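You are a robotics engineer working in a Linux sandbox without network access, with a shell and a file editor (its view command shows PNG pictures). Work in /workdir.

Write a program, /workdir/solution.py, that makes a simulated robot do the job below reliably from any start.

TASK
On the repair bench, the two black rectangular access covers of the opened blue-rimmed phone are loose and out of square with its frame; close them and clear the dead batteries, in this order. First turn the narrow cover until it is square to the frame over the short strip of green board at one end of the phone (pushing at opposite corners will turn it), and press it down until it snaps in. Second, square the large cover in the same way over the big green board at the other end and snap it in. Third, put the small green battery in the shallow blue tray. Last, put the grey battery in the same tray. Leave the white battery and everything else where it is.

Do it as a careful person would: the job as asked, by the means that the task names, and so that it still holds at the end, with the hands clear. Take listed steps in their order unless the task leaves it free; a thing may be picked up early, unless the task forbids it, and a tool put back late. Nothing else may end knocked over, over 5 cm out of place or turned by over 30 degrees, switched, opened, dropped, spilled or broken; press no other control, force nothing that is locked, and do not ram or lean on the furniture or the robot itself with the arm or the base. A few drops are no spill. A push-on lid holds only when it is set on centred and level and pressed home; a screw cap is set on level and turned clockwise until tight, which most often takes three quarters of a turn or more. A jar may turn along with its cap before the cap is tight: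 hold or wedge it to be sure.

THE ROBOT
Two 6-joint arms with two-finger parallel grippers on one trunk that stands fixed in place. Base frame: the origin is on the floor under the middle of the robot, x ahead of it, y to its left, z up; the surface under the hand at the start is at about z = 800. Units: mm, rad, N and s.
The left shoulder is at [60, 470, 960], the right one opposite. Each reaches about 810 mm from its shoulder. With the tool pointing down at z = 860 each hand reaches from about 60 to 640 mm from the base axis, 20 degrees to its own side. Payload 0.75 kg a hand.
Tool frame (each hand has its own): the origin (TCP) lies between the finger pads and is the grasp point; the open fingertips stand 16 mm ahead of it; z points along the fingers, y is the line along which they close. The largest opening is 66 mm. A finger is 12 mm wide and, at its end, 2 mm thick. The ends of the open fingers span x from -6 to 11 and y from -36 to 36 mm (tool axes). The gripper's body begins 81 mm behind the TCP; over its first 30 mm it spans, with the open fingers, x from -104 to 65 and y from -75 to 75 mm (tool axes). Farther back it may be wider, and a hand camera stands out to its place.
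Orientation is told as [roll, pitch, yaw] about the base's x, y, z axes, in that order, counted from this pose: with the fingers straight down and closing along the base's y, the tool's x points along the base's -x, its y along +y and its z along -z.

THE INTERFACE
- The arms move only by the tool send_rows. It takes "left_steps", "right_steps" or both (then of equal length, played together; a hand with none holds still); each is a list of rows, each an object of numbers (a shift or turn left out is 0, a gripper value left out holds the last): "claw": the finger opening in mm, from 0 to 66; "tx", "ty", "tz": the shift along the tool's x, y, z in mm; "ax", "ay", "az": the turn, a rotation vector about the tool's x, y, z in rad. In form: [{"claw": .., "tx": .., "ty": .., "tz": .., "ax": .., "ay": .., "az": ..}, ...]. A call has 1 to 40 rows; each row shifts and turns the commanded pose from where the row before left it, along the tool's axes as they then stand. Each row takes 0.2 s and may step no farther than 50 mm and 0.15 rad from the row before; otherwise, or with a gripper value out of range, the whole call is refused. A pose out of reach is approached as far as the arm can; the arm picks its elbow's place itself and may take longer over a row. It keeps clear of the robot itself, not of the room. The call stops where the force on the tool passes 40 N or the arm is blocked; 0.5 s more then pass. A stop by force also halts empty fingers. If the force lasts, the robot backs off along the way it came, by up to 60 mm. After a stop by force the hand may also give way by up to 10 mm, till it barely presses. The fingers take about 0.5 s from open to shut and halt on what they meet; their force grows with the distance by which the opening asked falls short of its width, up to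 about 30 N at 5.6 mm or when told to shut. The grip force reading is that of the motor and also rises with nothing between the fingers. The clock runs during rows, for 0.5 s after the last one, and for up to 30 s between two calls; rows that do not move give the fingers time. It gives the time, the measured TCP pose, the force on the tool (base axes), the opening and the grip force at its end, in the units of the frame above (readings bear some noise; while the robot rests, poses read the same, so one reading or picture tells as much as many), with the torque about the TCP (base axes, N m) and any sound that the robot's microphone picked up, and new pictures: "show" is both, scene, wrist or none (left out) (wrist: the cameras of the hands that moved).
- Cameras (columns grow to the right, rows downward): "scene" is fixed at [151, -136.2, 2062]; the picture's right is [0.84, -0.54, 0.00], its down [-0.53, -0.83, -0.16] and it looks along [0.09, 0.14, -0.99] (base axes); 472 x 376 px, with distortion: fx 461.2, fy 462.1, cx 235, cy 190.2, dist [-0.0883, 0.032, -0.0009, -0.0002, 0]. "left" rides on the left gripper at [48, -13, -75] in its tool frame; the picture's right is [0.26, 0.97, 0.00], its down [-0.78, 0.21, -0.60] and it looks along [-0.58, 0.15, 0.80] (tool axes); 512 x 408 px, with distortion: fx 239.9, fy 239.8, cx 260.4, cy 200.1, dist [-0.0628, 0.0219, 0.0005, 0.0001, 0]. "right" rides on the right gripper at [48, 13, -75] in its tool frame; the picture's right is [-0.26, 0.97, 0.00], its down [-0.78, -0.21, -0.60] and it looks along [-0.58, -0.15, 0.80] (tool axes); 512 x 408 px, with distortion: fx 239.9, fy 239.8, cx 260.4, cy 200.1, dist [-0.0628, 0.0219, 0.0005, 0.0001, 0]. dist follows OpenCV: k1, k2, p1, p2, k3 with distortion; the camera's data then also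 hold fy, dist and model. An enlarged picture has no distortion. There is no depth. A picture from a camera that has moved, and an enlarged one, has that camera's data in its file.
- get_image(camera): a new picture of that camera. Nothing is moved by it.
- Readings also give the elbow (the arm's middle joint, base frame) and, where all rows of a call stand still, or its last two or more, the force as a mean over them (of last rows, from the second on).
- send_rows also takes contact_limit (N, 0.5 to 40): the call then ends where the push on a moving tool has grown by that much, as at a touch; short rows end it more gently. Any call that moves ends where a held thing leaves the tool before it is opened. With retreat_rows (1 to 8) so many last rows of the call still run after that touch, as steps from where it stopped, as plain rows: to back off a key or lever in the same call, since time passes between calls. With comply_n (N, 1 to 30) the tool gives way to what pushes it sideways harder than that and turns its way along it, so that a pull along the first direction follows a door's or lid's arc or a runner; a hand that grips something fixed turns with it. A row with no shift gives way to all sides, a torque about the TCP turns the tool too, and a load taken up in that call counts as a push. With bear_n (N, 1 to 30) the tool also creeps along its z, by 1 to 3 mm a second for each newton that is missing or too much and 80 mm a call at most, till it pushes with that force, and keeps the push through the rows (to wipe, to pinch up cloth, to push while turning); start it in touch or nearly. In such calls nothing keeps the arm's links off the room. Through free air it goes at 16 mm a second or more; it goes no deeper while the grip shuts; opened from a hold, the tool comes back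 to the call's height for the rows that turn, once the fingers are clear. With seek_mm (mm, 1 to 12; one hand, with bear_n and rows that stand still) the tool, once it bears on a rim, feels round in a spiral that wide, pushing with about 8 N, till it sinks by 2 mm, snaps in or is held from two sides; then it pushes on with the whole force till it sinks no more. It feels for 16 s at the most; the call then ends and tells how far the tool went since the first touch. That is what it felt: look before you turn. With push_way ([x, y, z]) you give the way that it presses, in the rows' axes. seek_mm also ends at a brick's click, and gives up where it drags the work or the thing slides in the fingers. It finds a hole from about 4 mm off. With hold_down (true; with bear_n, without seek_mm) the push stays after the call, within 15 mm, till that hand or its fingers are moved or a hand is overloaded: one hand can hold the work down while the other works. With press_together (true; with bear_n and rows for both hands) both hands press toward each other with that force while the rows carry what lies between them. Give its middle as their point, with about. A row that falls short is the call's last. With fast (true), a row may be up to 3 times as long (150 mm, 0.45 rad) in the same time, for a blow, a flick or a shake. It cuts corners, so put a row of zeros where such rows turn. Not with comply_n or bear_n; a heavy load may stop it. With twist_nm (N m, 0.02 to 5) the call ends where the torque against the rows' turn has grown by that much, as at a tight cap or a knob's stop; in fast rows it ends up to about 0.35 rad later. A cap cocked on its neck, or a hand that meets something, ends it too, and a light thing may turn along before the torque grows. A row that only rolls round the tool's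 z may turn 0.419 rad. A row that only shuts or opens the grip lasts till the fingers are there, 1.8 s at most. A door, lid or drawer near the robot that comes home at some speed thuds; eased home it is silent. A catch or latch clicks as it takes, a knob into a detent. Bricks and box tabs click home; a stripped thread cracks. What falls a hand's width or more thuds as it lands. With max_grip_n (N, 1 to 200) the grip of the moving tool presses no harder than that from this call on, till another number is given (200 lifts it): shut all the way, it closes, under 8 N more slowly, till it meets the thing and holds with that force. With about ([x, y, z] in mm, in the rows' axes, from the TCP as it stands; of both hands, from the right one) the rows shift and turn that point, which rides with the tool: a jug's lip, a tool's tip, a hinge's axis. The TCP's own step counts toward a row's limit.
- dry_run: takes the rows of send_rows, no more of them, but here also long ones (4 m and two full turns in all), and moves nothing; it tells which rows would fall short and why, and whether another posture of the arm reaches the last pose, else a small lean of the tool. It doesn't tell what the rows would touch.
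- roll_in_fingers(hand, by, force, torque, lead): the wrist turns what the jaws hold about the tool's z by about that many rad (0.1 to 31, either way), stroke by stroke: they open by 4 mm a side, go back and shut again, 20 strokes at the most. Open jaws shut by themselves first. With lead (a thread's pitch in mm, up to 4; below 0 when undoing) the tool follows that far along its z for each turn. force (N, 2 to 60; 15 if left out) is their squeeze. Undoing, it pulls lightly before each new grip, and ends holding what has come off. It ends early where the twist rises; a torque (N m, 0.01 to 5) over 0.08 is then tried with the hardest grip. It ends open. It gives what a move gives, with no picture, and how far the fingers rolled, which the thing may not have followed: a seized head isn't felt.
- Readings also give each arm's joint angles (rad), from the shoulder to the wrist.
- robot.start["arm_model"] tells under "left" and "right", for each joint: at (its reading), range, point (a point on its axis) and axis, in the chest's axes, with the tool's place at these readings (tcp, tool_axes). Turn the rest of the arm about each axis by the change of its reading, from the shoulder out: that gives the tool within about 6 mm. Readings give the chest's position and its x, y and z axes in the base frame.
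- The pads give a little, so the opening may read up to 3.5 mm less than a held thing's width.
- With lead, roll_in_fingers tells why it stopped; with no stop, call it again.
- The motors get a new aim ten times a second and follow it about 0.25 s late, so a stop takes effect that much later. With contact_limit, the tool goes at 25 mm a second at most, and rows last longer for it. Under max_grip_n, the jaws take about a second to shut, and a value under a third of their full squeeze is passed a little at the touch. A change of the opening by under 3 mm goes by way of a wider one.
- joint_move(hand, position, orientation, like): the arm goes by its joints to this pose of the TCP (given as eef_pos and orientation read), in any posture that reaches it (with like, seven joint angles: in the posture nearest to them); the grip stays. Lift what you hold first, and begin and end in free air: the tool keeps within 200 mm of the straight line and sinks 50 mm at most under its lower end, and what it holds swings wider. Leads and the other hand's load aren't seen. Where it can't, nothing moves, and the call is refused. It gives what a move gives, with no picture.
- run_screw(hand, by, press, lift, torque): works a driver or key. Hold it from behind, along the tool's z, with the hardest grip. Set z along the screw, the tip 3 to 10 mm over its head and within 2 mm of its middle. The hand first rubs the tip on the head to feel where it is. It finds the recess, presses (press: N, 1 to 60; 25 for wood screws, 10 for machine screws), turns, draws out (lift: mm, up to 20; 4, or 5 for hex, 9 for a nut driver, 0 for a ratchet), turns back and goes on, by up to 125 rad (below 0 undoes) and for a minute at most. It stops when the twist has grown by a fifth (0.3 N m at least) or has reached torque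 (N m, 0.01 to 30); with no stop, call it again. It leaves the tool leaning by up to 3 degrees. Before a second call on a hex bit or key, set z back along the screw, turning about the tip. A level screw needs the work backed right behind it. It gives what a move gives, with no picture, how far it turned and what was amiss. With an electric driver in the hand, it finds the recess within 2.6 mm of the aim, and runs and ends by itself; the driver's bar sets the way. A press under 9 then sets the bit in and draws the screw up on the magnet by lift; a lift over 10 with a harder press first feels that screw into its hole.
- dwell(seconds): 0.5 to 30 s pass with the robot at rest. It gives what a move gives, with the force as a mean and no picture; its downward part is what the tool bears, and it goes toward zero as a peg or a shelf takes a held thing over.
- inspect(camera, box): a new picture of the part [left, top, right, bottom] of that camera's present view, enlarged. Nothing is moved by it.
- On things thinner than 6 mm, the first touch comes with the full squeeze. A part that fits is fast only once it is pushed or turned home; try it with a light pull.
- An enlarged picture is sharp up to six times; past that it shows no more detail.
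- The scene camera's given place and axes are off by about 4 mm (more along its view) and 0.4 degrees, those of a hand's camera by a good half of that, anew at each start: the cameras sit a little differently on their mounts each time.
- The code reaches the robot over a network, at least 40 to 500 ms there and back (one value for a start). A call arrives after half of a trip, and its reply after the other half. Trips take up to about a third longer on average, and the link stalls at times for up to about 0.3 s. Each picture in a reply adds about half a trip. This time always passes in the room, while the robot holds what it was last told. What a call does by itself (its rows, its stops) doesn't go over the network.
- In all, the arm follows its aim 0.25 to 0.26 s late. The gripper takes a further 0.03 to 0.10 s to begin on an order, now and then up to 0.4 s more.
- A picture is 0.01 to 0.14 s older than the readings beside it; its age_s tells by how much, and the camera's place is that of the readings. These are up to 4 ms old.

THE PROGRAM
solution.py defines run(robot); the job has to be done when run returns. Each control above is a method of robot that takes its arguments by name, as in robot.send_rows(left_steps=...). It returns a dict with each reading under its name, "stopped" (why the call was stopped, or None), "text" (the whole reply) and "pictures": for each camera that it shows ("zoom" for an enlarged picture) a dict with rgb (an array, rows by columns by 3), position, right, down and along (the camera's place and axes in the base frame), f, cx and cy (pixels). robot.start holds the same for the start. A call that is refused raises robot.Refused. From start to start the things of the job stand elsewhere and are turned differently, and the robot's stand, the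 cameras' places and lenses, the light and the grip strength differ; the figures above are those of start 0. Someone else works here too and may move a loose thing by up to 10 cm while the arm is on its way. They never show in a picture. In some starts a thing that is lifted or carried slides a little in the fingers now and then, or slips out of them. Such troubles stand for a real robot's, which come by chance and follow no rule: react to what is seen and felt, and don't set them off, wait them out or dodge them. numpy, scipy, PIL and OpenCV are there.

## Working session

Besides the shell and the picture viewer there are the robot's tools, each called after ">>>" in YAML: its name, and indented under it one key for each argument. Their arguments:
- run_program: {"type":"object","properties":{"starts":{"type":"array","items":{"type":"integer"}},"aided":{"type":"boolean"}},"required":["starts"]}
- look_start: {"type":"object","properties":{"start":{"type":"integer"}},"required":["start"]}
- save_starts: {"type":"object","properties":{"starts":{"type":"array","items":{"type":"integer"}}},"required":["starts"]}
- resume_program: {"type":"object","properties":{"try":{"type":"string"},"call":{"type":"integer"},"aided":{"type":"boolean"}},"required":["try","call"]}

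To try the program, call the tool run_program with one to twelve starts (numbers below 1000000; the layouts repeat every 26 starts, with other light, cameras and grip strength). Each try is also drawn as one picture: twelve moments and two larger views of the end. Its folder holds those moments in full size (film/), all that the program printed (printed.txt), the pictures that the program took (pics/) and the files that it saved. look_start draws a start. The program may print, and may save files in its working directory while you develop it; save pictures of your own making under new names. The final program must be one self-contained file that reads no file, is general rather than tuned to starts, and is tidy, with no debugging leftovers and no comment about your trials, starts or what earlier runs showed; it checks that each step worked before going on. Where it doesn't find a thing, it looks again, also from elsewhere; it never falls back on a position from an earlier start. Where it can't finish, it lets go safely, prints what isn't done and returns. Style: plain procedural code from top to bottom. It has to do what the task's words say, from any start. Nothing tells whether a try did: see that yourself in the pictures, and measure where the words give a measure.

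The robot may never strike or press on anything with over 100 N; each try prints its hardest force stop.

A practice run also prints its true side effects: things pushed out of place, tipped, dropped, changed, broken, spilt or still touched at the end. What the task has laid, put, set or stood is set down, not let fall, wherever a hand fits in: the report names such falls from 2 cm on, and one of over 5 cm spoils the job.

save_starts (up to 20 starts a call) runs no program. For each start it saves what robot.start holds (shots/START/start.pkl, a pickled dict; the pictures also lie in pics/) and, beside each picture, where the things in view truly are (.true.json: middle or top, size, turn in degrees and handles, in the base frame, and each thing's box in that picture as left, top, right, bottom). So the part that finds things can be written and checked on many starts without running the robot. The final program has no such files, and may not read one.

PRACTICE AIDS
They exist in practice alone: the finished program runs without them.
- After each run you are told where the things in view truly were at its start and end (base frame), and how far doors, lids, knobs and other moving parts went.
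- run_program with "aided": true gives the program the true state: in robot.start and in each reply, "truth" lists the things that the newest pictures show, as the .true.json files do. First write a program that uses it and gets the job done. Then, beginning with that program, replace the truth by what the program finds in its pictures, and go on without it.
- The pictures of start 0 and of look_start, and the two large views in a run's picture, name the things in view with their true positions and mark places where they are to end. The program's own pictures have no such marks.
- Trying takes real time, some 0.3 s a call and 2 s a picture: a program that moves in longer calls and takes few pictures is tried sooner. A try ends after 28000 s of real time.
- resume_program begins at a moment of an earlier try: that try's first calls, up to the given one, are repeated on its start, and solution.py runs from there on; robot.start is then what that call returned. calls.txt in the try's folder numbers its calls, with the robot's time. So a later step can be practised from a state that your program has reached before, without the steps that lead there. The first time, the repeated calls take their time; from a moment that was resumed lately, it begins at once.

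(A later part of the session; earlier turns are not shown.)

```bash
cd /workdir && cat src/30_camera.py src/35_edges.py src/40_things.py src/45_fit.py
```

```text
# ---------------------------------------------------------------- pictures


def camera_pose(picture):
    axes = np.array([picture["right"], picture["down"], picture["along"]], float).T
    return frame(picture["position"], turn(turn_of(axes)))


def project(picture, points):
    """Pixels of points given in the camera's own frame."""
    ray = points[..., :2] / np.maximum(points[..., 2:], 1.0)
    x, y = ray[..., 0], ray[..., 1]
    if picture.get("dist") is not None:
        k1, k2, p1, p2, k3 = picture["dist"]
        r = np.minimum(x * x + y * y, 3.0)
        gain = 1 + r * (k1 + r * (k2 + r * k3))
        x, y = (x * gain + 2 * p1 * x * y + p2 * (r + 2 * x * x),
                y * gain + 2 * p2 * x * y + p1 * (r + 2 * y * y))
    return np.stack([picture["f"] * x + picture["cx"], picture.get("fy", picture["f"]) * y + picture["cy"]], -1)


def sample(image, pixels, border=cv2.BORDER_REPLICATE):
    pixels = np.clip(pixels, -1e4, 1e4).astype(np.float32)
    return cv2.remap(image, pixels[..., 0], pixels[..., 1], cv2.INTER_LINEAR, borderMode=border)


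def plan_view(picture, seen, xs, ys, z, image=None):
    """The picture laid out on the plane z of the frame whose pose in the camera is `seen`."""
    grid = np.stack(np.broadcast_arrays(xs[None, :], ys[:, None], z), -1)
    pixels = project(picture, apply(seen, grid))
    return sample(picture["rgb"] if image is None else image, pixels, cv2.BORDER_CONSTANT)


# ---------------------------------------------------------------- edge models
# A model is a table of edge points: x, y, z, the edge's direction (3 columns; the brighter side
# is on its right in a picture) and the height of the wall under it (0 for a flat marking).


def outline(x, y, z, length, width, radius, wall=0.0, bright=False, pitch=1.5):
    """Edge points of a rounded rectangle; `bright` if it is lighter than what is around it."""
    rows = []
    halves = np.array([length, width]) / 2
    for k in range(4):
        normal, along = about_z(k * np.pi / 2)[:2, 0], about_z(k * np.pi / 2)[:2, 1]
        out, span = halves[k % 2], halves[1 - k % 2] - radius
        count = int(2 * span / pitch)
        for s in ((np.arange(count) + 0.5) / max(count, 1) * 2 - 1) * span:
            rows.append(np.r_[normal * out + along * s, normal])
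        count = int(radius * np.pi / 2 / pitch + 0.5)
        for a in (np.arange(count) + 0.5) / max(count, 1) * np.pi / 2:
            ray = normal * np.cos(a) + along * np.sin(a)
            rows.append(np.r_[normal * (out - radius) + along * span + ray * radius, ray])
    rows = np.array(rows)
    ones = np.ones((len(rows), 1))
    way = rows[:, [3, 2]] * ([1, -1] if bright else [-1, 1])
    return np.hstack([rows[:, :2] + [x, y], z * ones, way, 0 * ones, wall * ones])


def stroke(corners, pitch=1.5):
    """Edge points along a line through `corners`."""
    rows = []
    for start, end in zip(corners[:-1], corners[1:]):
        way = np.subtract(end, start)
        length = np.linalg.norm(way)
        for s in np.arange(pitch, length - pitch / 2, pitch):
            rows.append(np.r_[start + way * s / length, way / length, 0.0])
    return np.array(rows)


def shade(picture, thing):
    """The colour channel in which this thing stands out from what it lies on."""
    return cv2.GaussianBlur(picture["rgb"][:, :, thing["channel"]].astype(np.float32), (0, 0), 0.7)


def edge_points(picture, seen, model):
    """Points (camera frame), pixels and pixel normals of a model whose pose in the camera is `seen`."""
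    points = model[:, :3].copy()
    to_camera = inverse(seen)[:3, 3] - points
    facing = to_camera[:, 0] * model[:, 4] > to_camera[:, 1] * model[:, 3]
    points[facing, 2] -= model[facing, 6]
    points = apply(seen, points)
    pixels = project(picture, points)
    way = project(picture, points + 0.1 * model[:, 3:6] @ seen[:3, :3].T) - pixels
    return points, pixels, way[:, ::-1] * [-1, 1] / np.maximum(np.linalg.norm(way, axis=1, keepdims=True), 1e-9)


def edge_offsets(image, pixels, normals, reach):
    """For each pixel, how far along its normal the nearest clear edge lies, and how clear it is (0 to 1)."""
    steps = np.arange(-np.ceil(reach) - 1.5, np.ceil(reach) + 1.6, 0.5)
    line = pixels[:, None] + steps[None, :, None] * normals[:, None]
    side = normals[:, None, ::-1] * [1, -1]
    profile = sum(sample(image, line + s * side) for s in (-1.2, 0.0, 1.2)) / 3
    slope = profile[:, 4:] - profile[:, :-4]
    steps = steps[2:-2]
    contrast = slope / (profile[:, 4:] + profile[:, :-4] + 40)
    peak = (slope[:, 1:-1] >= slope[:, :-2]) & (slope[:, 1:-1] > slope[:, 2:])
    score = peak * np.clip(contrast[:, 1:-1], 0, 0.25) * np.exp(-0.5 * (steps[1:-1] / reach) ** 2)
    row, best = np.arange(len(pixels)), score.argmax(axis=1) + 1
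    before, top, after = (slope[row, best + k] for k in (-1, 0, 1))
    offset = steps[best] + 0.25 * np.clip((after - before) / np.maximum(2 * top - before - after, 1e-6), -1, 1)
    return offset, np.clip((contrast[row, best] - 0.025) / 0.06, 0, 1) * (score[row, best - 1] > 0)


def in_picture(picture, pixels, margin=3):
    height, width = picture["rgb"].shape[:2]
    return np.all((pixels > margin) & (pixels < [width - 1 - margin, height - 1 - margin]), axis=-1)


# ---------------------------------------------------------------- the things of the job (mm)

BENCH = 800.0

# One finger, with y counted outward from its face: its outline as the camera sees it, and two hulls.
FINGER_EDGES = [[(-18.3, 3.7, -36.8), (-4.75, 0, 0), (4.75, 0, 0)], [(4.75, 2.77, 0), (11.0, 17.0, -31.8)]]
FINGER_HULLS = [
    [(-5, 0, 0), (5, 0, 0), (5, 3, 0), (-30, 5, -66), (16, 0, -56), (16, 28, -56), (-30, 40, -66)],
    [(16, 0, -56), (16, 28, -56), (24, 0, -62), (24, 34, -62), (24, 0, -80), (24, 60, -80), (-30, 5, -75), (-30, 60, -75)],
]


def eye(x, y, z, radius=1.9):
    return outline(x, y, z, 2 * radius, 2 * radius, radius, bright=True)


def plate(x, y, z, length, width):
    return outline(x, y, z, length, width, 0, bright=True)


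def make_thing(name, size, model):
    """Its pose has the origin in the middle of its underside."""
    return {"name": name, "size": size, "model": np.vstack(model), "pose": None, "channel": 2 if "battery" in name else 0}


def make_things():
    flex = plate(31.8, -18, 5.6, 5.5, 60)
    return {
        "phone": make_thing("phone", (74, 157, 7), [
            outline(0, 0, 5.95, 74, 157, 8.9, wall=5.5, pitch=2.0), flex[(flex[:, 0] < 29.1)]]),
        "narrow": make_thing("narrow cover", (69, 20.6, 3.7), [
            plate(3.0, 2.97, 3.9, 31.7, 6.6), plate(-21.0, 6.5, 4.05, 8.9, 3.25), plate(12.45, -5.3, 3.8, 8.4, 2.1),
            eye(-28.05, -3, 3.7), eye(28.05, -3, 3.7)]),
        "large": make_thing("large cover", (69, 58, 3.7), [
            plate(17.07, 7.86, 3.8, 15.85, 29.9), plate(-19.7, -7.26, 3.8, 13.5, 20.5), plate(17.07, -14.26, 3.8, 8.9, 3.4),
            eye(-0.2, -1.2, 4.4, 4.5), eye(-0.2, -11.2, 4.4, 4.5), eye(-29.2, 20.85, 3.7), eye(29.2, -25.3, 3.5)]),
        "green": make_thing("green battery", (44, 60, 4.6), [outline(0, 0, 4.4, 44, 60, 1.5, wall=4.0)]),
        "grey": make_thing("grey battery", (61, 73, 4.6), [outline(0, 0, 4.4, 61, 73, 1.5, wall=4.0)]),
        "tray": make_thing("tray", (115, 135, 13), [outline(0, 0, 12.5, 115, 135, 7, wall=12, pitch=2.5)]),
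    }


def corners(thing, margin=0.0):
    """The corners of a thing's top in its own frame."""
    length, width, height = thing["size"]
    return np.array([(a * (length / 2 + margin), b * (width / 2 + margin), height)
                     for a, b in ((1, 1), (-1, 1), (-1, -1), (1, -1))])


def both_fingers(points, width):
    points = np.array(points, float) + [0, width / 2, 0]
    return points * [1, -1, 1], points[::-1]


# ---------------------------------------------------------------- finding and measuring things


def hull_mask(picture, hulls):
    """Mask of the pixels that are covered by these sets of points (camera frame)."""
    mask = np.zeros(picture["rgb"].shape[:2], np.uint8)
    for points in hulls:
        pixels = np.clip(project(picture, points), -3000, 3000)
        cv2.fillConvexPoly(mask, cv2.convexHull(np.round(pixels).astype(np.int32)), 1)
    return cv2.dilate(mask, np.ones((5, 5), np.uint8))


def masked(mask, pixels):
    column, row = np.clip(np.round(pixels), 0, np.array(mask.shape[::-1]) - 1).astype(int).T
    return mask[row, column] > 0


def nudged(pose, change, pivot):
    """`pose` turned about `pivot` and shifted, both in base axes."""
    spin = turn(change[3:])
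    return frame(spin @ (pose[:3, 3] - pivot) + pivot + change[:3], spin @ pose[:3, :3])


def fit(view, parts, reaches=(7, 5, 3, 2, 2, 1.5)):
    """Adjust the camera's pose and the poses of `parts` together until their models lie on the edges.

    The view and each part carry a "pose" and its "doubt": shifts (mm) and turns (degrees), base axes.
    Each part gets a "match": the share of its visible edge points that the picture bears out.
    """
    picture, members = view["picture"], [view] + parts
    starts = [member["pose"] for member in members]
    pivots = [view["pivot"]] + [start[:3, 3] for start in starts[1:]]
    stiffness = np.concatenate([np.r_[m["doubt"][:3], np.radians(m["doubt"][3:])] for m in members]) ** -2.0
    change = np.zeros((len(members), 6))
    for reach in np.array(reaches) * max(1.0, picture["f"] / 400):
        to_camera = inverse(view["pose"])
        slopes, misses, weights = [], [], []
        for k, part in enumerate(parts, 1):
            points, pixels, normals = edge_points(picture, to_camera @ part["pose"], part["model"])
            visible = in_picture(picture, pixels) & (points[:, 2] > 20) & ~masked(view["hidden"], pixels)
            above = [apply(to_camera @ other["pose"], corners(other)) for other in parts
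                     if "size" in other and other["pose"][2, 3] > part["pose"][2, 3] + 2]
            if above and part["name"] == "phone":
                visible &= ~masked(hull_mask(picture, above), pixels)
            offset, clear = edge_offsets(shade(picture, part), pixels, normals, reach)
            pull = np.stack([np.sum((project(picture, points + 0.01 * axis) - pixels) * normals, 1) / 0.01
                             for axis in to_camera[:3, :3].T], 1)
            world = apply(view["pose"], points)
            slope = np.zeros((len(points), len(members), 6))
            if not part.get("held"):
                slope[:, 0] = -np.hstack([pull, np.cross(world - pivots[0], pull)])
            slope[:, k] = np.hstack([pull, np.cross(world - pivots[k], pull)])
            slopes.append(slope.reshape(len(points), -1))
            misses.append(offset)
            weights.append(clear * visible)
            part["shown"] = visible.mean()
            part["match"] = np.sum(visible & (clear > 0.3) & (np.abs(offset) < 0.7 * reach)) / max(visible.sum(), 12)
        slope, miss, weight = np.vstack(slopes), np.concatenate(misses), np.concatenate(weights)
        step = np.zeros(change.size)
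        for scale in (reach, reach / 2, reach / 3, reach / 3):
            robust = slope.T * weight / (1 + ((miss - slope @ step) / scale) ** 2) ** 2
            step = np.linalg.solve(robust @ slope + np.diag(stiffness), robust @ miss - stiffness * change.ravel())
        change += step.reshape(-1, 6)
        for member, start, pivot, move in zip(members, starts, pivots, change):
            member["pose"] = nudged(start, move, pivot)
            if member.get("held"):
                member["pose"] = view["pose"] @ inverse(starts[0]) @ member["pose"]


def search(view, thing, guess, radius, degrees, cell=1.5, count=1):
    """The likeliest poses of a thing in the plane of `guess`, at most this far from it, best first."""
    picture, model = view["picture"], thing["model"]
    model = model[::max(1, len(model) // 90)]
    inner, edge = int(radius / cell), int(np.hypot(model[:, 0], model[:, 1]).max() / cell) + 2
    ticks = np.arange(-inner - edge, inner + edge + 1) * cell
    grid = np.stack(np.broadcast_arrays(ticks[None, :], ticks[:, None], np.median(model[:, 2])), -1)
    points = apply(inverse(view["pose"]) @ guess, grid)
    pixels = project(picture, points)
    known = in_picture(picture, pixels) & (points[..., 2] > 20) & (sample(view["hidden"], pixels) == 0)
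    plan = cv2.GaussianBlur(np.log(sample(shade(picture, thing), pixels) + 20), (0, 0), 0.6)
    along_y, along_x = np.gradient(plan)
    strength = np.hypot(along_x, along_y)
    maps = []
    for angle in np.arange(24) * np.pi / 12:
        agree = (along_x * np.cos(angle) + along_y * np.sin(angle)) / (strength + 1e-6)
        score = np.clip(agree * 5 - 4, 0, 1) * np.clip(strength / 0.07, 0, 1)
        score = cv2.GaussianBlur(cv2.dilate(score.astype(np.float32), np.ones((2, 2), np.uint8)), (0, 0), 0.8)
        maps.append(np.where(known, score, 0.3).astype(np.float32))
    side, steps = 2 * inner + 1, int(np.radians(degrees) * edge / 1.5)
    yaws = np.arange(-steps, steps + 1) * 1.5 / edge
    scores = np.zeros((len(yaws), side, side), np.float32)
    for total, yaw in zip(scores, yaws):
        cells = np.ceil(model[:, :2] @ about_z(yaw)[:2, :2].T / cell).astype(int) + edge
        ways = np.round((np.arctan2(-model[:, 3], model[:, 4]) + yaw) * 12 / np.pi).astype(int) % 24
        for (column, row), way in zip(cells, ways):
            total += maps[way][row:row + side, column:column + side]
    best, best_yaw, poses = scores.max(axis=0), scores.argmax(axis=0), []
    for _ in range(count):
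        row, column = np.unravel_index(best.argmax(), best.shape)
        poses.append(guess @ frame([(column - inner) * cell, (row - inner) * cell, 0], about_z(yaws[best_yaw[row, column]])))
        cv2.circle(best, (int(column), int(row)), int(12 / cell), -1, -1)
    return poses


def make_view(picture, arm=None):
    if arm is None:
        pose = camera_pose(picture)
        return {"picture": picture, "pose": pose, "pivot": np.array([400.0, 0.0, BENCH]),
                "doubt": [0.01, 0.01, 5, 0.2, 0.2, 0.01], "hidden": np.zeros(picture["rgb"].shape[:2], np.uint8)}
    tips = true_pose(arm)
    pose = tips @ inverse(arm["read"] @ arm["tip"]) @ camera_pose(picture)
    hulls = [apply(inverse(pose) @ tips, finger) for hull in FINGER_HULLS for finger in both_fingers(hull, arm["width"])]
    return {"picture": picture, "pose": pose, "pivot": tips[:3, 3], "doubt": [0.01, 0.01, 3, 1.0, 1.0, 0.01],
            "hidden": hull_mask(picture, hulls)}


def measure_tips(arm, picture):
    """Find the open fingertips in a hand camera's picture: this fixes where they are for that camera."""
    model = np.vstack([stroke(finger, 1.0) for edge in FINGER_EDGES for finger in both_fingers(edge, arm["width"])])
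    view = make_view(picture)
    view["doubt"] = [0.001] * 6
    best = None
    for shift in np.vstack([np.zeros(3), 3 * np.eye(3), -3 * np.eye(3)]):
        tips = {"name": "tips", "channel": 0, "model": model, "pose": arm["read"] @ TIP @ frame(shift), "doubt": [4, 4, 4, 0.1, 0.1, 0.1]}
        fit(view, [tips], (10, 7, 5, 3, 2, 2, 1.5))
        if best is None or tips["match"] > best["match"]:
            best = tips
    arm["tip"] = inverse(arm["read"]) @ best["pose"]
    return best["match"]


def learn_error(arm, view):
    """Take over the arm's error from a view that has been fitted."""
    read = arm["read"] @ arm["tip"]
    tips = view["pose"] @ inverse(camera_pose(view["picture"])) @ read
    arm["shift"], arm["spin"] = tips[:3, 3] - read[:3, 3], tips[:3, :3] @ read[:3, :3].T
```

```bash
cd /workdir && cat src/50_look.py; echo ------; cat dev/h.py; echo ------; cat dev/p6.py; echo -----; cat dev/mk dev/last
```

```text
# ---------------------------------------------------------------- looking from the hand

FIXED = [0.001] * 6
ON_BENCH = [4, 4, 0.01, 0.01, 0.01, 4]
LYING = [3, 3, 0.01, 0.01, 0.01, 4]
IN_HAND = [1, 1, 0.05, 0.5, 0.5, 1]
LOOSE = [3, 3, 3, 5, 5, 4]


def hand_picture(arm, points=None):
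    """A new picture of the hand's camera; enlarged round `points` if these are given."""
    robot, side = arm["robot"], arm["side"]
    if points is None:
        reply = robot.get_image(camera=side)
        picture = reply["pictures"][side]
    else:
        lens = arm["lens"]
        seen = inverse(true_pose(arm) @ inverse(arm["tip"]) @ arm["mount"])
        pixels = project(lens, apply(seen, points))
        reply = robot.inspect(camera=side, box=box_round(lens, pixels))
        picture = reply["pictures"]["zoom"]
    return picture


def box_round(lens, pixels):
    height, width = lens["rgb"].shape[:2]
    low, high = np.clip(pixels.min(axis=0), 0, [width - 100, height - 80]), np.minimum(pixels.max(axis=0), [width, height])
    return [int(v) for v in np.r_[low, np.maximum(high, low + [100, 80])]]


def refine(view, thing, guesses, doubt):
    """Fit a thing from each of `guesses`, with the camera left where it is, and keep the best fit."""
    trials = [dict(thing, pose=guess, doubt=doubt) for guess in guesses]
    for trial in trials:
        fit(dict(view, doubt=FIXED), [trial], (3, 2.5, 2, 1.5, 1.5))
    thing.update(max(trials, key=lambda trial: trial["match"] * np.sqrt(trial["shown"])))


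def see_phone(view, things, cover, radius=12.0, degrees=8.0):
    """Measure the phone and one cover in this view, starting from where they were last seen."""
    phone = things["phone"]
    lying = [things[name] for name in ("narrow", "large") if not things[name].get("held")]
    within = [inverse(phone["pose"]) @ part["pose"] for part in lying]
    in_camera = inverse(view["pose"]) @ cover["pose"]
    phone["pose"], phone["doubt"] = search(view, phone, phone["pose"], radius, degrees)[0], ON_BENCH
    fit(view, [phone])
    for part, pose in zip(lying, within):
        part["pose"] = phone["pose"] @ pose
    if cover.get("held"):
        guesses, doubt = search(view, cover, view["pose"] @ in_camera, 4, 5, 0.7), IN_HAND
    elif cover.get("dropped"):
        flat = [frame(np.r_[cover["pose"][:2, 3], BENCH + z], about_z(yaw_of(cover["pose"]))) for z in (2.5, 4.5, 6.5)]
        guesses, doubt = [search(view, cover, pose, 8, 12, 0.7)[0] for pose in flat], LOOSE
    else:
        guesses, doubt = search(view, cover, cover["pose"], 6, 8, 0.7), LYING
    refine(view, cover, guesses, doubt)
------

# ---- dev harness
import pickle
np.set_printoptions(suppress=True,linewidth=200,precision=2)
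KEY={'phone':'blue opened phone','narrow':'speaker cover','large':'board cover','green':'old green battery','grey':'worn grey battery','tray':'shallow blue tray'}
LOG=open('log.txt','w'); REC=[]
def note(*a): print(*a,file=LOG,flush=True)
def sh(p): return np.r_[p[:3,3],np.degrees(Rotation.from_matrix(p[:3,:3]).as_euler('xyz'))].round(1)
def sht(p): return sh(p@frame([0,0,0],DOWN))
def truth_things(reply):
    T=make_things(); th={t['name']:t for t in reply['truth'] if 'size' in t}
    for k,n in KEY.items():
        if n in th: t=th[n]; T[k]['pose']=frame(list(t['centre'][:2])+[t['foot_top_z'][0]],about_z(np.radians(t['yaw'])))
    if T['narrow']['pose'] is not None: T['narrow']['pose'][2,3]=803.5
    return T
class Spy:
    def __init__(s,r): s.r=r; s.start=r.start; s.Refused=r.Refused; s.last=r.start; s.n=0
    def __getattr__(s,n):
        def f(**k):
            rep=getattr(s.r,n)(**k); s.last=rep; s.n+=1
            REC.append((n,k,{a:b for a,b in rep.items() if a!='pictures'})); pickle.dump(REC,open('rec.pkl','wb'))
            if rep.get('stopped'): note('   STOP',s.n,rep['stopped'])
            for l in rep['text'].split('\n'):
                if any(w in l.lower() for w in ('sound','click','heard','thud','snap')): note('   TEXT',s.n,l[:200])
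            return rep
        return f
------
def run(robot):
    robot=Spy(robot); T=truth_things(robot.start); T['watch']=['narrow']
    arm=make_arm(robot,'right'); note('tips',measure_tips(arm,arm['lens']),sh(arm['tip']))
    c=T['narrow']; ph=T['phone']
    top=apply(c['pose'],[0,0,3.7]); yaw=best_yaw(arm,top,yaw_of(c['pose']),0.6); flip=np.pi*round(wrap(yaw-yaw_of(c['pose']))/np.pi)
    on=lambda h: upright(apply(c['pose'],[0,0,3.7+h]),yaw_of(c['pose'])+flip)
    move(arm,on(50),speed=120); look(arm,T,'high')
    move(arm,on(12),claw=28); look(arm,T,'low')
    arrive(arm,on(-3.2),1.5,0.6); look(arm,T,'down')
    send(arm,[arm['command']]*5,claw=0,max_grip_n=15)
    look(arm,T,'shut'); hold(arm,c)
    move(arm,shifted(true_pose(arm),[0,0,12]),speed=20)
    look(arm,T,'lift')
    seat=frame([0,-66,0])
    def goal(h): return shifted(ph['pose']@seat,[0,0,h])@inverse(c['in_hand'])
    move(arm,goal(15),speed=40); look(arm,T,'over')
    for i in range(6):
        g=goal(7); g[2,3]=max(g[2,3],807.3)
        n=robot.n; arrive(arm,g,0.45,1.0,8); look(arm,T,f'try{robot.n-n}')
        e=inverse(ph['pose']@seat)@c['pose']
        if np.hypot(*e[:2,3])<0.45 and abs(yaw_of(e))<0.008: break
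    robot.inspect(camera='right',box=[170,20,370,220])
    send(arm,[arm['command']]*3,claw=25); let(c); look(arm,T,'open')
    move(arm,shifted(true_pose(arm),[0,0,12]),speed=25); look(arm,T,'off')
    robot.inspect(camera='right',box=[170,20,370,220])
    send(arm,[arm['command']]*6,claw=5,max_grip_n=200)
    arrive(arm,on(0.5),1.5,1.5); look(arm,T,'near')
    for f in (4,8,12,16,22):
        r=push_down(arm,f); look(arm,T,f'press{f}')
    note(r['text'])
    move(arm,shifted(true_pose(arm),[0,0,15]),speed=25); send(arm,[arm['command']]*3,claw=50); look(arm,T,'off')
    robot.inspect(camera='right',box=[170,20,370,220])
-----
#!/bin/bash
cd /workdir; cat src/*.py dev/h.py $1 > solution.py; python3 -m py_compile solution.py
#!/bin/bash
cat $(ls -d /workdir/runs/* | tail -1)/${1:-log.txt} | sed 's/  */ /g; s/\. / /g; s/\.\]/]/g; s/\[ /[/g'
```

```bash
cd /workdir && cat dev/v1.py dev/v4.py dev/k1.py dev/p7.py dev/u.py dev/ba.py dev/mont.py; ls shots/0 shots/0/pics runs/018_start0/pics; cat shots/0/pics/000_scene.true.json | head -c 5000
```

```text
from ba import *
import time
from list import load
KEY={'phone':'blue opened phone','narrow':'speaker cover','large':'board cover','green':'old green battery','grey':'worn grey battery','tray':'shallow blue tray'}
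def truth_things(s):
    T=make_things(); th=load(s)
    for k,n in KEY.items():
        t=th[n]; T[k]['pose']=frame(t['centre'][:2]+[t['foot_top_z'][0]],about_z(np.radians(t['yaw'])))
    return T
class R: pass
def fake_arm(s,side):
    r=R(); r.start=pickle.load(open(f'shots/{s}/start.pkl','rb')); a=make_arm(r,side)
    a['mount']=inverse(a['read'])@camera_pose(r.start['pictures'][side]); measure_tips(a,r.start['pictures'][side]); return a
def show(p): return np.r_[p[:3,3],np.degrees(Rotation.from_matrix(p[:3,:3]).as_euler('xyz'))]
if __name__=='__main__':
  for s in (0,8):
    a=fake_arm(s,'right'); ims=[]
    for f in sorted(glob.glob(f'runs/009_start{s}/pics/0[0-3]*.png'))[3:21]:
        p=loadpic(f); T=truth_things(s); a['read']=camera_pose(p)@inverse(a['mount']); a['shift']=np.zeros(3); a['spin']=np.eye(3)
        t=time.time(); v=make_view(p,a); see_phone(v,T); learn_error(a,v); t=time.time()-t
        P=inverse(T['phone']['pose'])
        print(f[-13:-4],'%.2f'%t,np.array([T[k]['match'] for k in ('phone','narrow','large')]),show(P@T['narrow']['pose']).round(1),show(P@T['large']['pose']).round(1),a['shift'][2].round(1),np.degrees(turn_of(a['spin']))[:2].round(1))
from v1 import *
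ims={'green':[],'grey':[],'tray':[]}; D=[]
for s in (0,2,16):
    a=fake_arm(s,'left')
    for k,f in zip(['green']*3+['grey']*3+['tray']*2,sorted(glob.glob(f'runs/018_start{s}/pics/*left.png'))[1:]):
        p=loadpic(f); T=truth_things(s); t=T[k]; a['read']=camera_pose(p)@inverse(a['mount']); a['shift']=np.zeros(3); a['spin']=np.eye(3)
        v=make_view(p,a); t['pose']=search(v,t,t['pose'],15,8)[0]; t['doubt']=ON_BENCH; fit(v,[t]); learn_error(a,v)
        print(s,k,round(t['match'],2),round(t['shown'],2),a['shift'][2].round(1),np.degrees(turn_of(a['spin']))[:2].round(1))
        D.append((k,v,t['pose']))
        st=0.2 if k!='tray' else 0.35; L,W,H=t['size']
        X=np.arange(-L/2-5,L/2+5,st); Y=np.arange(W/2+5,-W/2-5,-st)
        im=plan_view(p,inverse(v['pose'])@t['pose'],X,Y,t['model'][0,2])
        for x in range(-60,61,10):
            c=int((x-X[0])/st)
            if 0<=c<im.shape[1]: im[:8,c]=(255,0,0); cv2.putText(im,str(x),(c,18),0,0.3,(255,0,0))
        for y in range(-70,71,10):
            r=int((Y[0]-y)/st)
            if 0<=r<im.shape[0]: im[r,:8]=(255,0,0); cv2.putText(im,str(y),(8,r+3),0,0.3,(255,0,0))
        ims[k].append(im)
pickle.dump(D,open('dev/D.pkl','wb'))
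save('dev/m.png',tile([ims['green'][i] for i in (1,4,7)]+[ims['grey'][i] for i in (1,4,7)]+[ims['tray'][i] for i in (1,3,5)],5))
from v1 import *
a=fake_arm(0,'right'); print(a['points']+a['chest'],a['axes'].round(2),a['range'],sep='\n')
S={'R':np.array([60,-470]),'L':np.array([60,470])}
for z in (803,830,860):
  for r in (150,200,250,500,560,580,590,600,605):
    q=solve(a,reading_for(a,upright(np.r_[S['R']+r*np.array([.7,.714]),z],0)),a['angles'])
    if z==803 or r>570: print(z,r,None if q is None else q.round(2))
for s in range(26):
    T=truth_things(s); P=T['phone']['pose']; o=f'{s:2d}'
    def rr(p,side,close=None):
        d=p[:2]-S[side]; r=np.linalg.norm(d)
        t='' if close is None or r<560 else '@%2.0f'%np.degrees(np.arcsin(abs(close[:2]@d)/r))
        return f'{r:.0f}{t}'
    o+=' nar '+rr(T['narrow']['pose'][:3,3],'R',T['narrow']['pose'][:3,1])+' '+rr(apply(P,[0,-66,0]),'R',P[:3,1])+' (L'+rr(apply(P,[0,-66,0]),'L')+')'
    o+=' lar '+rr(T['large']['pose'][:3,3],'R',T['large']['pose'][:3,1])+' '+rr(apply(P,[0,47,0]),'R',P[:3,1])+' (L'+rr(apply(P,[0,47,0]),'L')+')'
    for k in ('green','grey','tray'): o+=f' | {k} '+' '.join(sd+rr(T[k]['pose'][:3,3],sd,T[k]['pose'][:3,0] if k!='tray' else None) for sd in 'RL')
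    print(o)
def run(robot):
    robot=Spy(robot); T=truth_things(robot.start)
    arms={s:make_arm(robot,s) for s in ('left','right')}
    for s,a in arms.items():
        note('tips',measure_tips(a,robot.start['pictures'][s]),sh(a['tip']))
        move(a,pointing_down([340,np.sign(a['shoulder'][1])*420,1020],0),speed=200)
    p=robot.get_image(camera='scene')['pictures']['scene']
    T=truth_things(robot.last)
    px=project(p,apply(inverse(camera_pose(p)),[(x,y,800) for x in (170,640) for y in (-300,400)]))
    note(px)
    robot.inspect(camera='scene',box=[int(v) for v in np.r_[np.maximum(px.min(0),0),np.minimum(px.max(0),[472,376])]])
    a=arms['left']; meta=[]
    for k in ('green','grey','tray'):
        c=T[k]['pose'][:3,3]; r,az=bearing(a,c)
        for h,dy,lean in ((90,0,0),(40,1.3,0.4),(25,-1.2,0.3)):
            g=pointing_down(c+[0,0,h],az+dy,lean)
            while stretch(a,g)>570: g[:2,3]-=10*np.array([np.cos(az),np.sin(az)])
            note(k,posture(a,g)); move(a,g,speed=150); robot.get_image(camera='left'); note(robot.n,sht(true_pose(a))-sht(g),a['angles'])
            meta.append((k,robot.last['pictures']['left'],{x:a[x] for x in ('read','tip','width','angles')},T[k]['pose']))
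        move(a,at_height(true_pose(a),890),speed=150)
    pickle.dump(meta,open('meta.pkl','wb'))
import sys,json,glob,pickle,os
sys.path.insert(0,'/workdir/dev')
import numpy as np, cv2
np.set_printoptions(suppress=True,linewidth=200,precision=2)
def loadpic(f):
    d=json.load(open(f[:-4]+'.json')); d={k:(np.array(v) if isinstance(v,list) else v) for k,v in d.items()}
    d['rgb']=cv2.imread(f)[:,:,::-1].copy(); return d
def src(*names):
    g={}
    for f in sorted(glob.glob('/workdir/src/*.py')):
        if not names or any(os.path.basename(f).startswith(n) for n in names): exec(compile(open(f).read(),f,'exec'),g)
    return g
def save(f,rgb): cv2.imwrite(f,np.ascontiguousarray(np.clip(rgb,0,255).astype(np.uint8)[:,:,::-1]))
def tile(ims,cols):
    h=max(i.shape[0] for i in ims); w=max(i.shape[1] for i in ims)
    W=np.zeros((h*((len(ims)+cols-1)//cols),w*min(cols,len(ims)),3),np.uint8)
    for k,i in enumerate(ims): W[h*(k//cols):h*(k//cols)+i.shape[0],w*(k%cols):w*(k%cols)+i.shape[1]]=i
    return W
from u import *
from scipy.optimize import least_squares
globals().update(src())
def nud(T,v): return T@frame(v[:3],turn(np.asarray(v[3:])/100))
def fit1(pic,seen,model,reaches=(12,8,5,3,2,2),sig=None):
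    for reach in reaches:
        pts,px,n=edge_points(pic,seen,model); ok=in_picture(pic,px)
        off,w=edge_offsets(pic,px,n,reach); w=w*ok; tgt=px+off[:,None]*n; loc=apply(inverse(seen),pts)
        f=lambda v:np.r_[(w*np.sum((project(pic,apply(nud(seen,v),loc))-tgt)*n,1))[w>0],v/(sig if sig is not None else 10)]
        seen=nud(seen,least_squares(f,np.zeros(6),loss='cauchy',f_scale=reach/5).x)
    return seen,np.sqrt(np.median(off[w>0.5]**2)),(w>0.5).sum()
def draw(pic,items,k=2):
    im=cv2.resize(pic['rgb'],None,fx=k,fy=k,interpolation=cv2.INTER_CUBIC)
    for seen,model in items:
        for p in edge_points(pic,seen,model)[1]:
            q=np.round((p+0.5)*k-0.5).astype(int)
            if 0<=q[0]<im.shape[1]-1 and 0<=q[1]<im.shape[0]-1: im[q[1]:q[1]+2,q[0]:q[0]+2]=(0,255,0)
    return im
import sys
from PIL import Image, ImageDraw
def mont(files,out='dev/m.png',cols=3,scale=1.0):
    ims=[Image.open(f).convert('RGB') for f in files]
    ims=[i.resize((int(i.width*scale),int(i.height*scale)),Image.BICUBIC) for i in ims]
    w=max(i.width for i in ims);h=max(i.height for i in ims)
    W=Image.new('RGB',(w*min(cols,len(ims)),h*((len(ims)+cols-1)//cols)))
    for k,i in enumerate(ims):
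        ImageDraw.Draw(i).text((3,3),files[k].split('/')[-1],fill=(255,255,0))
        W.paste(i,(w*(k%cols),h*(k//cols)))
    W.save(out)
if __name__=='__main__':
    mont(sys.argv[3:],cols=int(sys.argv[1]),scale=float(sys.argv[2]))
runs/018_start0/pics:
000_left.json
000_left.png
000_right.json
000_right.png
000_scene.json
000_scene.png
004_scene.json
004_scene.png
005_zoom.json
005_zoom.png
007_left.json
007_left.png
010_left.json
010_left.png
013_left.json
013_left.png
017_left.json
017_left.png
019_left.json
019_left.png
022_left.json
022_left.png
026_left.json
026_left.png
028_left.json
028_left.png

shots/0:
pics
start.pkl

shots/0/pics:
000_left.json
000_left.png
000_left.true.json
000_right.json
000_right.png
000_right.true.json
000_scene.json
000_scene.png
000_scene.true.json
{"time_s": 0.0, "things": [{"name": "blue opened phone", "centre": [371.0, -143.0, 804.0], "size": [74.0, 157.0, 7.0], "yaw": -90.0, "tilt": 0, "foot_top_z": [800.0, 807.0], "box": [293, 201, 327, 251]}, {"name": "old green battery", "centre": [284.0, -15.0, 802.0], "size": [44.0, 60.0, 5.0], "yaw": -110.0, "tilt": 0, "foot_top_z": [800.0, 805.0], "box": [241, 198, 258, 210]}, {"name": "shallow blue tray", "centre": [463.0, 74.0, 806.0], "size": [115.0, 135.0, 13.0], "yaw": -174.0, "tilt": 0, "foot_top_z": [800.0, 813.0], "box": [260, 115, 320, 174]}, {"name": "worn grey battery", "centre": [320.0, 174.0, 802.0], "size": [61.0, 73.0, 5.0], "yaw": -10.0, "tilt": 0, "foot_top_z": [800.0, 805.0], "box": [213, 127, 243, 157]}, {"name": "speaker cover", "centre": [322.0, -144.0, 806.0], "size": [69.0, 21.0, 4.0], "yaw": -124.0, "tilt": 0, "foot_top_z": [804.0, 808.0], "box": [291, 238, 294, 250]}, {"name": "board cover", "centre": [425.0, -159.0, 809.0], "size": [69.0, 58.0, 4.0], "yaw": -24.0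, "tilt": 0, "foot_top_z": [807.0, 811.0], "box": [311, 209, 339, 233]}, {"name": "board brush", "centre": [620.0, 255.0, 807.0], "size": [12.0, 130.0, 15.0], "yaw": -90.0, "tilt": 0, "foot_top_z": [800.0, 815.0], "box": [280, 53, 319, 79]}, {"name": "blue back cover", "centre": [645.0, 0.0, 805.0], "size": [74.0, 157.0, 2.0], "yaw": -93.0, "tilt": 0, "foot_top_z": [804.0, 806.0], "box": [328, 110, 385, 156]}]}
```

View /workdir/start0/pics/000_scene.png

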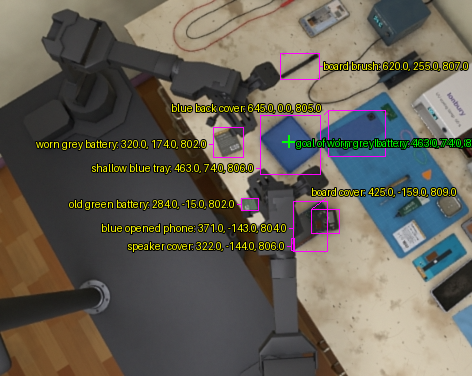

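```bash
cd /workdir && python3 dev/mont.py 3 1.0 runs/018_start*/pics/005_zoom.png && cat dev/list.py && python3 dev/list.py | head -60; cat runs/018_start0/pics/005_zoom.json
```

```text
import json,glob,numpy as np
def load(s):
    th={}
    for c in ['scene','right','left']:
        for t in json.load(open(f'shots/{s}/pics/000_{c}.true.json'))['things']:
            if t['name'] not in th or 'size' in t: th[t['name']]=t
    return th
if __name__=='__main__':
  names=set()
  for s in range(26):
    th=load(s); names|=set(th)
    p=th['blue opened phone']; a=np.radians(p['yaw']); R=np.array([[np.cos(a),-np.sin(a)],[np.sin(a),np.cos(a)]])
    out=f"{s:2d} ph {p['centre'][:2]} {p['yaw']:5.0f} "
    for n in ['speaker cover','board cover']:
        t=th.get(n)
        if t and 'size' in t:
            d=R.T@(np.array(t['centre'][:2])-p['centre'][:2])
            out+=f"| {n[:2]} {d.round(0)} {(t['yaw']-p['yaw']+180)%360-180:4.0f} z{t['foot_top_z']} t{t['tilt']} "
        else: out+=f'| {t}'
    for n in ['old green battery','worn grey battery','shallow blue tray']:
        t=th.get(n)
        out+=f"| {t['centre'][:2]} {t['yaw']:.0f}" if t and 'size' in t else f'| {t}'
    print(out)
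  print(names)
  for s in range(26):
    for n,t in load(s).items():
        if 'size' not in t: print(s,t)
 0 ph [371.0, -143.0]   -90 | sp [  1. -49.]  -34 z[804.0, 808.0] t0 | bo [16. 54.]   66 z[807.0, 811.0] t0 | [284.0, -15.0] -110| [320.0, 174.0] -10| [463.0, 74.0] -174
 1 ph [460.0, -101.0]    18 | sp [  1. -49.]  -34 z[804.0, 808.0] t0 | bo [16. 55.]   66 z[807.0, 811.0] t0 | [345.0, 51.0] -1| [356.0, 205.0] -135| [513.0, 109.0] -94
 2 ph [435.0, -120.0]  -133 | sp [  0. -49.]  -35 z[804.0, 808.0] t0 | bo [16. 55.]   66 z[807.0, 811.0] t0 | [326.0, 135.0] -164| [368.0, 240.0] -92| [463.0, 123.0] -82
 3 ph [416.0, -117.0]    94 | sp [  1. -49.]  -35 z[804.0, 808.0] t0 | bo [17. 54.]   66 z[807.0, 811.0] t0 | [304.0, -14.0] 174| [329.0, 256.0] -41| [460.0, 50.0] -174
 4 ph [431.0, -85.0]    26 | sp [  1. -48.]  -34 z[804.0, 808.0] t0 | bo [16. 55.]   66 z[807.0, 811.0] t0 | [295.0, 14.0] -110| [284.0, 209.0] 39| [478.0, 106.0] 2
 5 ph [374.0, -131.0]   122 | sp [  0. -49.]  -35 z[804.0, 808.0] t0 | bo [16. 55.]   66 z[807.0, 811.0] t0 | [309.0, 23.0] -94| [359.0, 197.0] 21| [452.0, 40.0] 64
 6 ph [362.0, -139.0]    54 | sp [  1. -49.]  -35 z[804.0, 808.0] t0 | bo [16. 54.]   66 z[807.0, 811.0] t0 | [308.0, 51.0] -87| [294.0, 185.0] 50| [464.0, 28.0] 8
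 7 ph [427.0, -140.0]   160 | sp [  1. -49.]  -34 z[804.0, 808.0] t0 | bo [16. 55.]   66 z[807.0, 811.0] t0 | [224.0, 97.0] 176| [298.0, 197.0] -69| [348.0, 48.0] 67
 8 ph [362.0, -185.0]   127 | sp [  0. -49.]  -35 z[804.0, 808.0] t0 | bo [17. 54.]   66 z[807.0, 811.0] t0 | [336.0, -41.0] 118| [305.0, 64.0] -2| [470.0, 10.0] -90
 9 ph [383.0, -69.0]   -30 | sp [  1. -49.]  -35 z[804.0, 808.0] t0 | bo [16. 54.]   66 z[807.0, 811.0] t0 | [231.0, -48.0] -143| [362.0, 275.0] 65| [307.0, 91.0] -88
10 ph [321.0, -113.0]    95 | sp [  1. -49.]  -34 z[804.0, 808.0] t0 | bo [16. 55.]   66 z[807.0, 811.0] t0 | [262.0, 20.0] 167| [306.0, 199.0] -75| [404.0, 52.0] 171
11 ph [484.0, -81.0]  -168 | sp [  1. -49.]  -35 z[804.0, 808.0] t0 | bo [17. 54.]   66 z[807.0, 811.0] t0 | [339.0, 51.0] -100| [392.0, 188.0] -27| [525.0, 98.0] 176
12 ph [451.0, -182.0]   -29 | sp [  1. -49.]  -34 z[804.0, 808.0] t0 | bo [17. 54.]   66 z[807.0, 811.0] t0 | [365.0, 16.0] 121| [388.0, 193.0] 69| [499.0, 17.0] 1
13 ph [392.0, -126.0]  -160 | sp [  0. -49.]  -35 z[804.0, 808.0] t0 | bo [17. 55.]   66 z[807.0, 811.0] t0 | [270.0, 44.0] 155| [317.0, 238.0] -42| [397.0, 82.0] -164
14 ph [357.0, -113.0]   -46 | sp [  0. -49.]  -35 z[804.0, 808.0] t0 | bo [16. 54.]   66 z[807.0, 811.0] t0 | [267.0, 14.0] -95| [250.0, 112.0] 55| [410.0, 130.0] -159
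15 ph [503.0, -128.0]   -40 | sp [  1. -49.]  -34 z[804.0, 808.0] t0 | bo [16. 54.]   66 z[807.0, 811.0] t0 | [376.0, -66.0] -91| [483.0, 217.0] -165| [377.0, 73.0] -21
16 ph [312.0, -132.0]  -163 | sp [  1. -49.]  -35 z[804.0, 808.0] t0 | bo [17. 55.]   66 z[807.0, 811.0] t0 | [296.0, 0.0] -179| [282.0, 230.0] -77| [414.0, 70.0] -5
17 ph [411.0, -136.0]   -80 | sp [  1. -49.]  -35 z[804.0, 808.0] t0 | bo [17. 54.]   66 z[807.0, 811.0] t0 | [325.0, 78.0] 167| [322.0, 223.0] -11| [455.0, 57.0] -26
18 ph [329.0, -80.0]    57 | sp [  1. -49.]  -35 z[804.0, 808.0] t0 | bo [16. 54.]   66 z[807.0, 811.0] t0 | [303.0, 84.0] -99| [290.0, 298.0] 114| [421.0, 104.0] -177
19 ph [442.0, -73.0]   -18 | sp [  0. -49.]  -35 z[804.0, 808.0] t0 | bo [17. 54.]   65 z[807.0, 811.0] t0 | [291.0, 15.0] 139| [340.0, 294.0] 138| [454.0, 120.0] -109
20 ph [463.0, -116.0]    -9 | sp [  1. -49.]  -35 z[804.0, 808.0] t0 | bo [17. 54.]   66 z[807.0, 811.0] t0 | [343.0, 47.0] -85| [298.0, 133.0] -161| [475.0, 196.0] -92
21 ph [339.0, -104.0]  -127 | sp [  1. -49.]  -34 z[804.0, 808.0] t0 | bo [15. 54.]   66 z[807.0, 811.0] t0 | [353.0, 17.0] -4| [283.0, 214.0] -13| [470.0, 60.0] -90
22 ph [429.0, -106.0]   -61 | sp [  0. -49.]  -35 z[804.0, 808.0] t0 | bo [16. 54.]   66 z[807.0, 811.0] t0 | [402.0, 136.0] -102| [418.0, 228.0] 7| [511.0, 96.0] -177
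23 ph [474.0, -135.0]   -77 | sp [ -0. -49.]  -35 z[804.0, 808.0] t0 | bo [16. 54.]   65 z[807.0, 811.0] t0 | [381.0, -8.0] 20| [492.0, 205.0] 91| [519.0, 39.0] 4
24 ph [364.0, -90.0]   149 | sp [  1. -48.]  -34 z[804.0, 808.0] t0 | bo [16. 54.]   66 z[807.0, 811.0] t0 | [245.0, 93.0] -75| [289.0, 310.0] -74| [408.0, 92.0] -104
25 ph [436.0, -137.0]  -117 | sp [  1. -49.]  -34 z[804.0, 808.0] t0 | bo [16. 54.]   66 z[807.0, 811.0] t0 | [330.0, 38.0] -165| [386.0, 223.0] 47| [547.0, 195.0] -3
{'shallow blue tray', 'old green battery', 'brass precision screwdriver', 'iron cord', 'worn grey battery', 'full glue tube', 'black probe lead', 'work board', 'new white battery', 'silver phone', 'red probe lead', 'blue back cover', 'long tweezers', 'speaker cover', 'blue opened phone', 'orange opening pick', 'rubber band', 'replacement display', 'board brush', 'board cover'}
2 {'name': 'red probe lead', 'centre': [498.0, 559.0, 802.0], 'corners': [[646.0, 614.0, 814.0], [378.0, 611.0, 801.0], [364.0, 526.0, 801.0], [679.0, 495.0, 805.0]], 'top_z': 814.0, 'box': [318, 7, 429, 78]}
2 {'name': 'black probe lead', 'centre': [526.0, 560.0, 802.0], 'corners': [[646.0, 586.0, 814.0], [397.0, 579.0, 801.0], [398.0, 551.0, 801.0], [679.0, 525.0, 805.0]], 'top_z': 814.0, 'box': [334, 30, 431, 69]}
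2 {'name': 'iron cord', 'centre': [707.0, 203.0, 807.0], 'corners': [[769.0, 135.0, 837.0], [874.0, 245.0, 820.0], [596.0, 222.0, 802.0], [596.0, 187.0, 802.0]], 'top_z': 837.0, 'box': [367, 160, 477, 218]}
4 {'name': 'iron cord', 'centre': [707.0, 253.0, 807.0], 'corners': [[769.0, 185.0, 837.0], [874.0, 295.0, 820.0], [596.0, 272.0, 802.0], [596.0, 237.0, 802.0]], 'top_z': 837.0, 'box': [328, 332, 372, 384]}
6 {'name': 'iron cord', 'centre': [707.0, 203.0, 807.0], 'corners': [[769.0, 135.0, 837.0], [874.0, 245.0, 820.0], [596.0, 222.0, 802.0], [596.0, 187.0, 802.0]], 'top_z': 837.0, 'box': [210, 11, 269, 101]}
6 {'name': 'red probe lead', 'centre': [498.0, 559.0, 802.0], 'corners': [[646.0, 614.0, 814.0], [378.0, 611.0, 801.0], [364.0, 526.0, 801.0], [679.0, 495.0, 805.0]], 'top_z': 814.0, 'box': [32, 86, 99, 136]}
7 {'name': 'iron cord', 'centre': [657.0, 203.0, 807.0], 'corners': [[719.0, 135.0, 837.0], [824.0, 245.0, 820.0], [546.0, 222.0, 802.0], [546.0, 187.0, 802.0]], 'top_z': 837.0}
7 {'name': 'red probe lead', 'centre': [448.0, 559.0, 802.0], 'corners': [[596.0, 614.0, 814.0], [328.0, 611.0, 801.0], [314.0, 526.0, 801.0], [629.0, 495.0, 805.0]], 'top_z': 814.0, 'box': [452, 301, 477, 382]}
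7 {'name': 'black probe lead', 'centre': [476.0, 560.0, 802.0], 'corners': [[596.0, 586.0, 814.0], [347.0, 579.0, 801.0], [348.0, 551.0, 801.0], [629.0, 525.0, 805.0]], 'top_z': 814.0, 'box': [467, 327, 476, 382]}
10 {'name': 'iron cord', 'centre': [657.0, 153.0, 807.0], 'corners': [[719.0, 85.0, 837.0], [824.0, 195.0, 820.0], [546.0, 172.0, 802.0], [546.0, 137.0, 802.0]], 'top_z': 837.0, 'box': [272, -5, 344, 89]}
13 {'name': 'rubber band', 'centre': [710.0, -105.0, 805.0], 'corners': [[716.0, -124.0, 805.0], [719.0, -85.0, 805.0], [700.0, -87.0, 805.0], [706.0, -128.0, 805.0]], 'top_z': 805.0, 'box': [55, 262, 69, 276]}
14 {'name': 'iron cord', 'centre': [657.0, 203.0, 807.0], 'corners': [[719.0, 135.0, 837.0], [824.0, 245.0, 820.0], [546.0, 222.0, 802.0], [546.0, 187.0, 802.0]], 'top_z': 837.0, 'box': [349, 17, 460, 93]}
16 {'name': 'iron cord', 'centre': [657.0, 203.0, 807.0], 'corners': [[719.0, 135.0, 837.0], [824.0, 245.0, 820.0], [546.0, 222.0, 802.0], [546.0, 187.0, 802.0]], 'top_z': 837.0, 'box': [171, -5, 226, 58]}
16 {'name': 'red probe lead', 'centre': [448.0, 559.0, 802.0], 'corners': [[596.0, 614.0, 814.0], [328.0, 611.0, 801.0], [314.0, 526.0, 801.0], [629.0, 495.0, 805.0]], 'top_z': 814.0, 'box': [-7, 3, 68, 126]}
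17 {'name': 'iron cord', 'centre': [707.0, 203.0, 807.0], 'corners': [[769.0, 135.0, 837.0], [874.0, 245.0, 820.0], [596.0, 222.0, 802.0], [596.0, 187.0, 802.0]], 'top_z': 837.0, 'box': [306, 338, 353, 384]}
17 {'name': 'red probe lead', 'centre': [498.0, 559.0, 802.0], 'corners': [[646.0, 614.0, 814.0], [378.0, 611.0, 801.0], [364.0, 526.0, 801.0], [679.0, 495.0, 805.0]], 'top_z': 814.0, 'box': [441, 216, 476, 370]}
17 {'name': 'black probe lead', 'centre': [526.0, 560.0, 802.0], 'corners': [[646.0, 586.0, 814.0], [397.0, 579.0, 801.0], [398.0, 551.0, 801.0], [679.0, 525.0, 805.0]], 'top_z': 814.0, 'box': [459, 233, 476, 318]}
18 {'name': 'iron cord', 'centre': [657.0, 253.0, 807.0], 'corners': [[719.0, 185.0, 837.0], [824.0, 295.0, 820.0], [546.0, 272.0, 802.0], [546.0, 237.0, 802.0]], 'top_z': 837.0, 'box': [64, 68, 92, 151]}
18 {'name': 'red probe lead', 'centre': [448.0, 609.0, 802.0], 'corners': [[596.0, 664.0, 814.0], [328.0, 661.0, 801.0], [314.0, 576.0, 801.0], [629.0, 545.0, 805.0]], 'top_z': 814.0}
18 {'name': 'black probe lead', 'centre': [476.0, 610.0, 802.0], 'corners': [[596.0, 636.0, 814.0], [347.0, 629.0, 801.0], [348.0, 601.0, 801.0], [629.0, 575.0, 805.0]], 'top_z': 814.0}
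24 {'name': 'red probe lead', 'centre': [448.0, 609.0, 802.0], 'corners': [[596.0, 664.0, 814.0], [328.0, 661.0, 801.0], [314.0, 576.0, 801.0], [629.0, 545.0, 805.0]], 'top_z': 814.0, 'box': [-7, 102, 46, 170]}
24 {'name': 'rubber band', 'centre': [710.0, 10.0, 805.0], 'corners': [[716.0, -9.0, 805.0], [719.0, 29.0, 805.0], [700.0, 28.0, 805.0], [707.0, -13.0, 805.0]], 'top_z': 805.0, 'box': [266, 21, 285, 31]}
{"position": [151.0, -136.2, 2062.0], "right": [0.8439, -0.5365, 0.0], "down": [-0.5295, -0.8329, -0.161], "along": [0.0864, 0.1359, -0.9869], "f": 582.8, "cx": 181.0, "cy": 218.2, "age_s": 0.049}
```

View /workdir/dev/m.png

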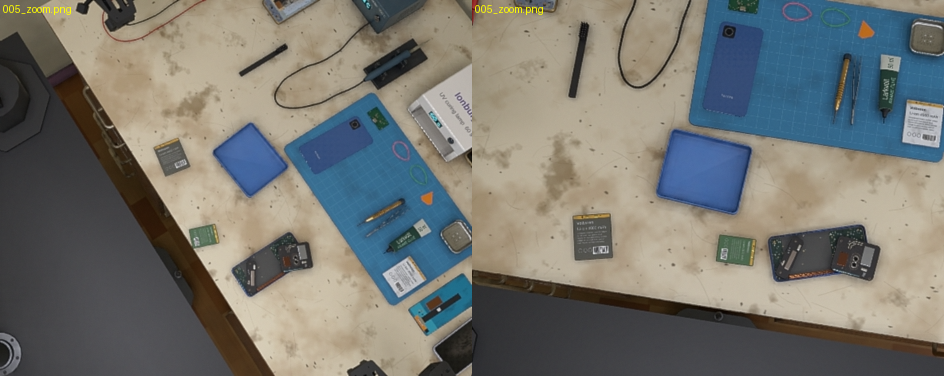

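```bash
cd /workdir && python3 dev/mont.py 3 0.9 shots/0/pics/000_right.png shots/5/pics/000_left.png runs/018_start0/pics/{007,013,026,028}_left.png
```

```text
(no output)
```

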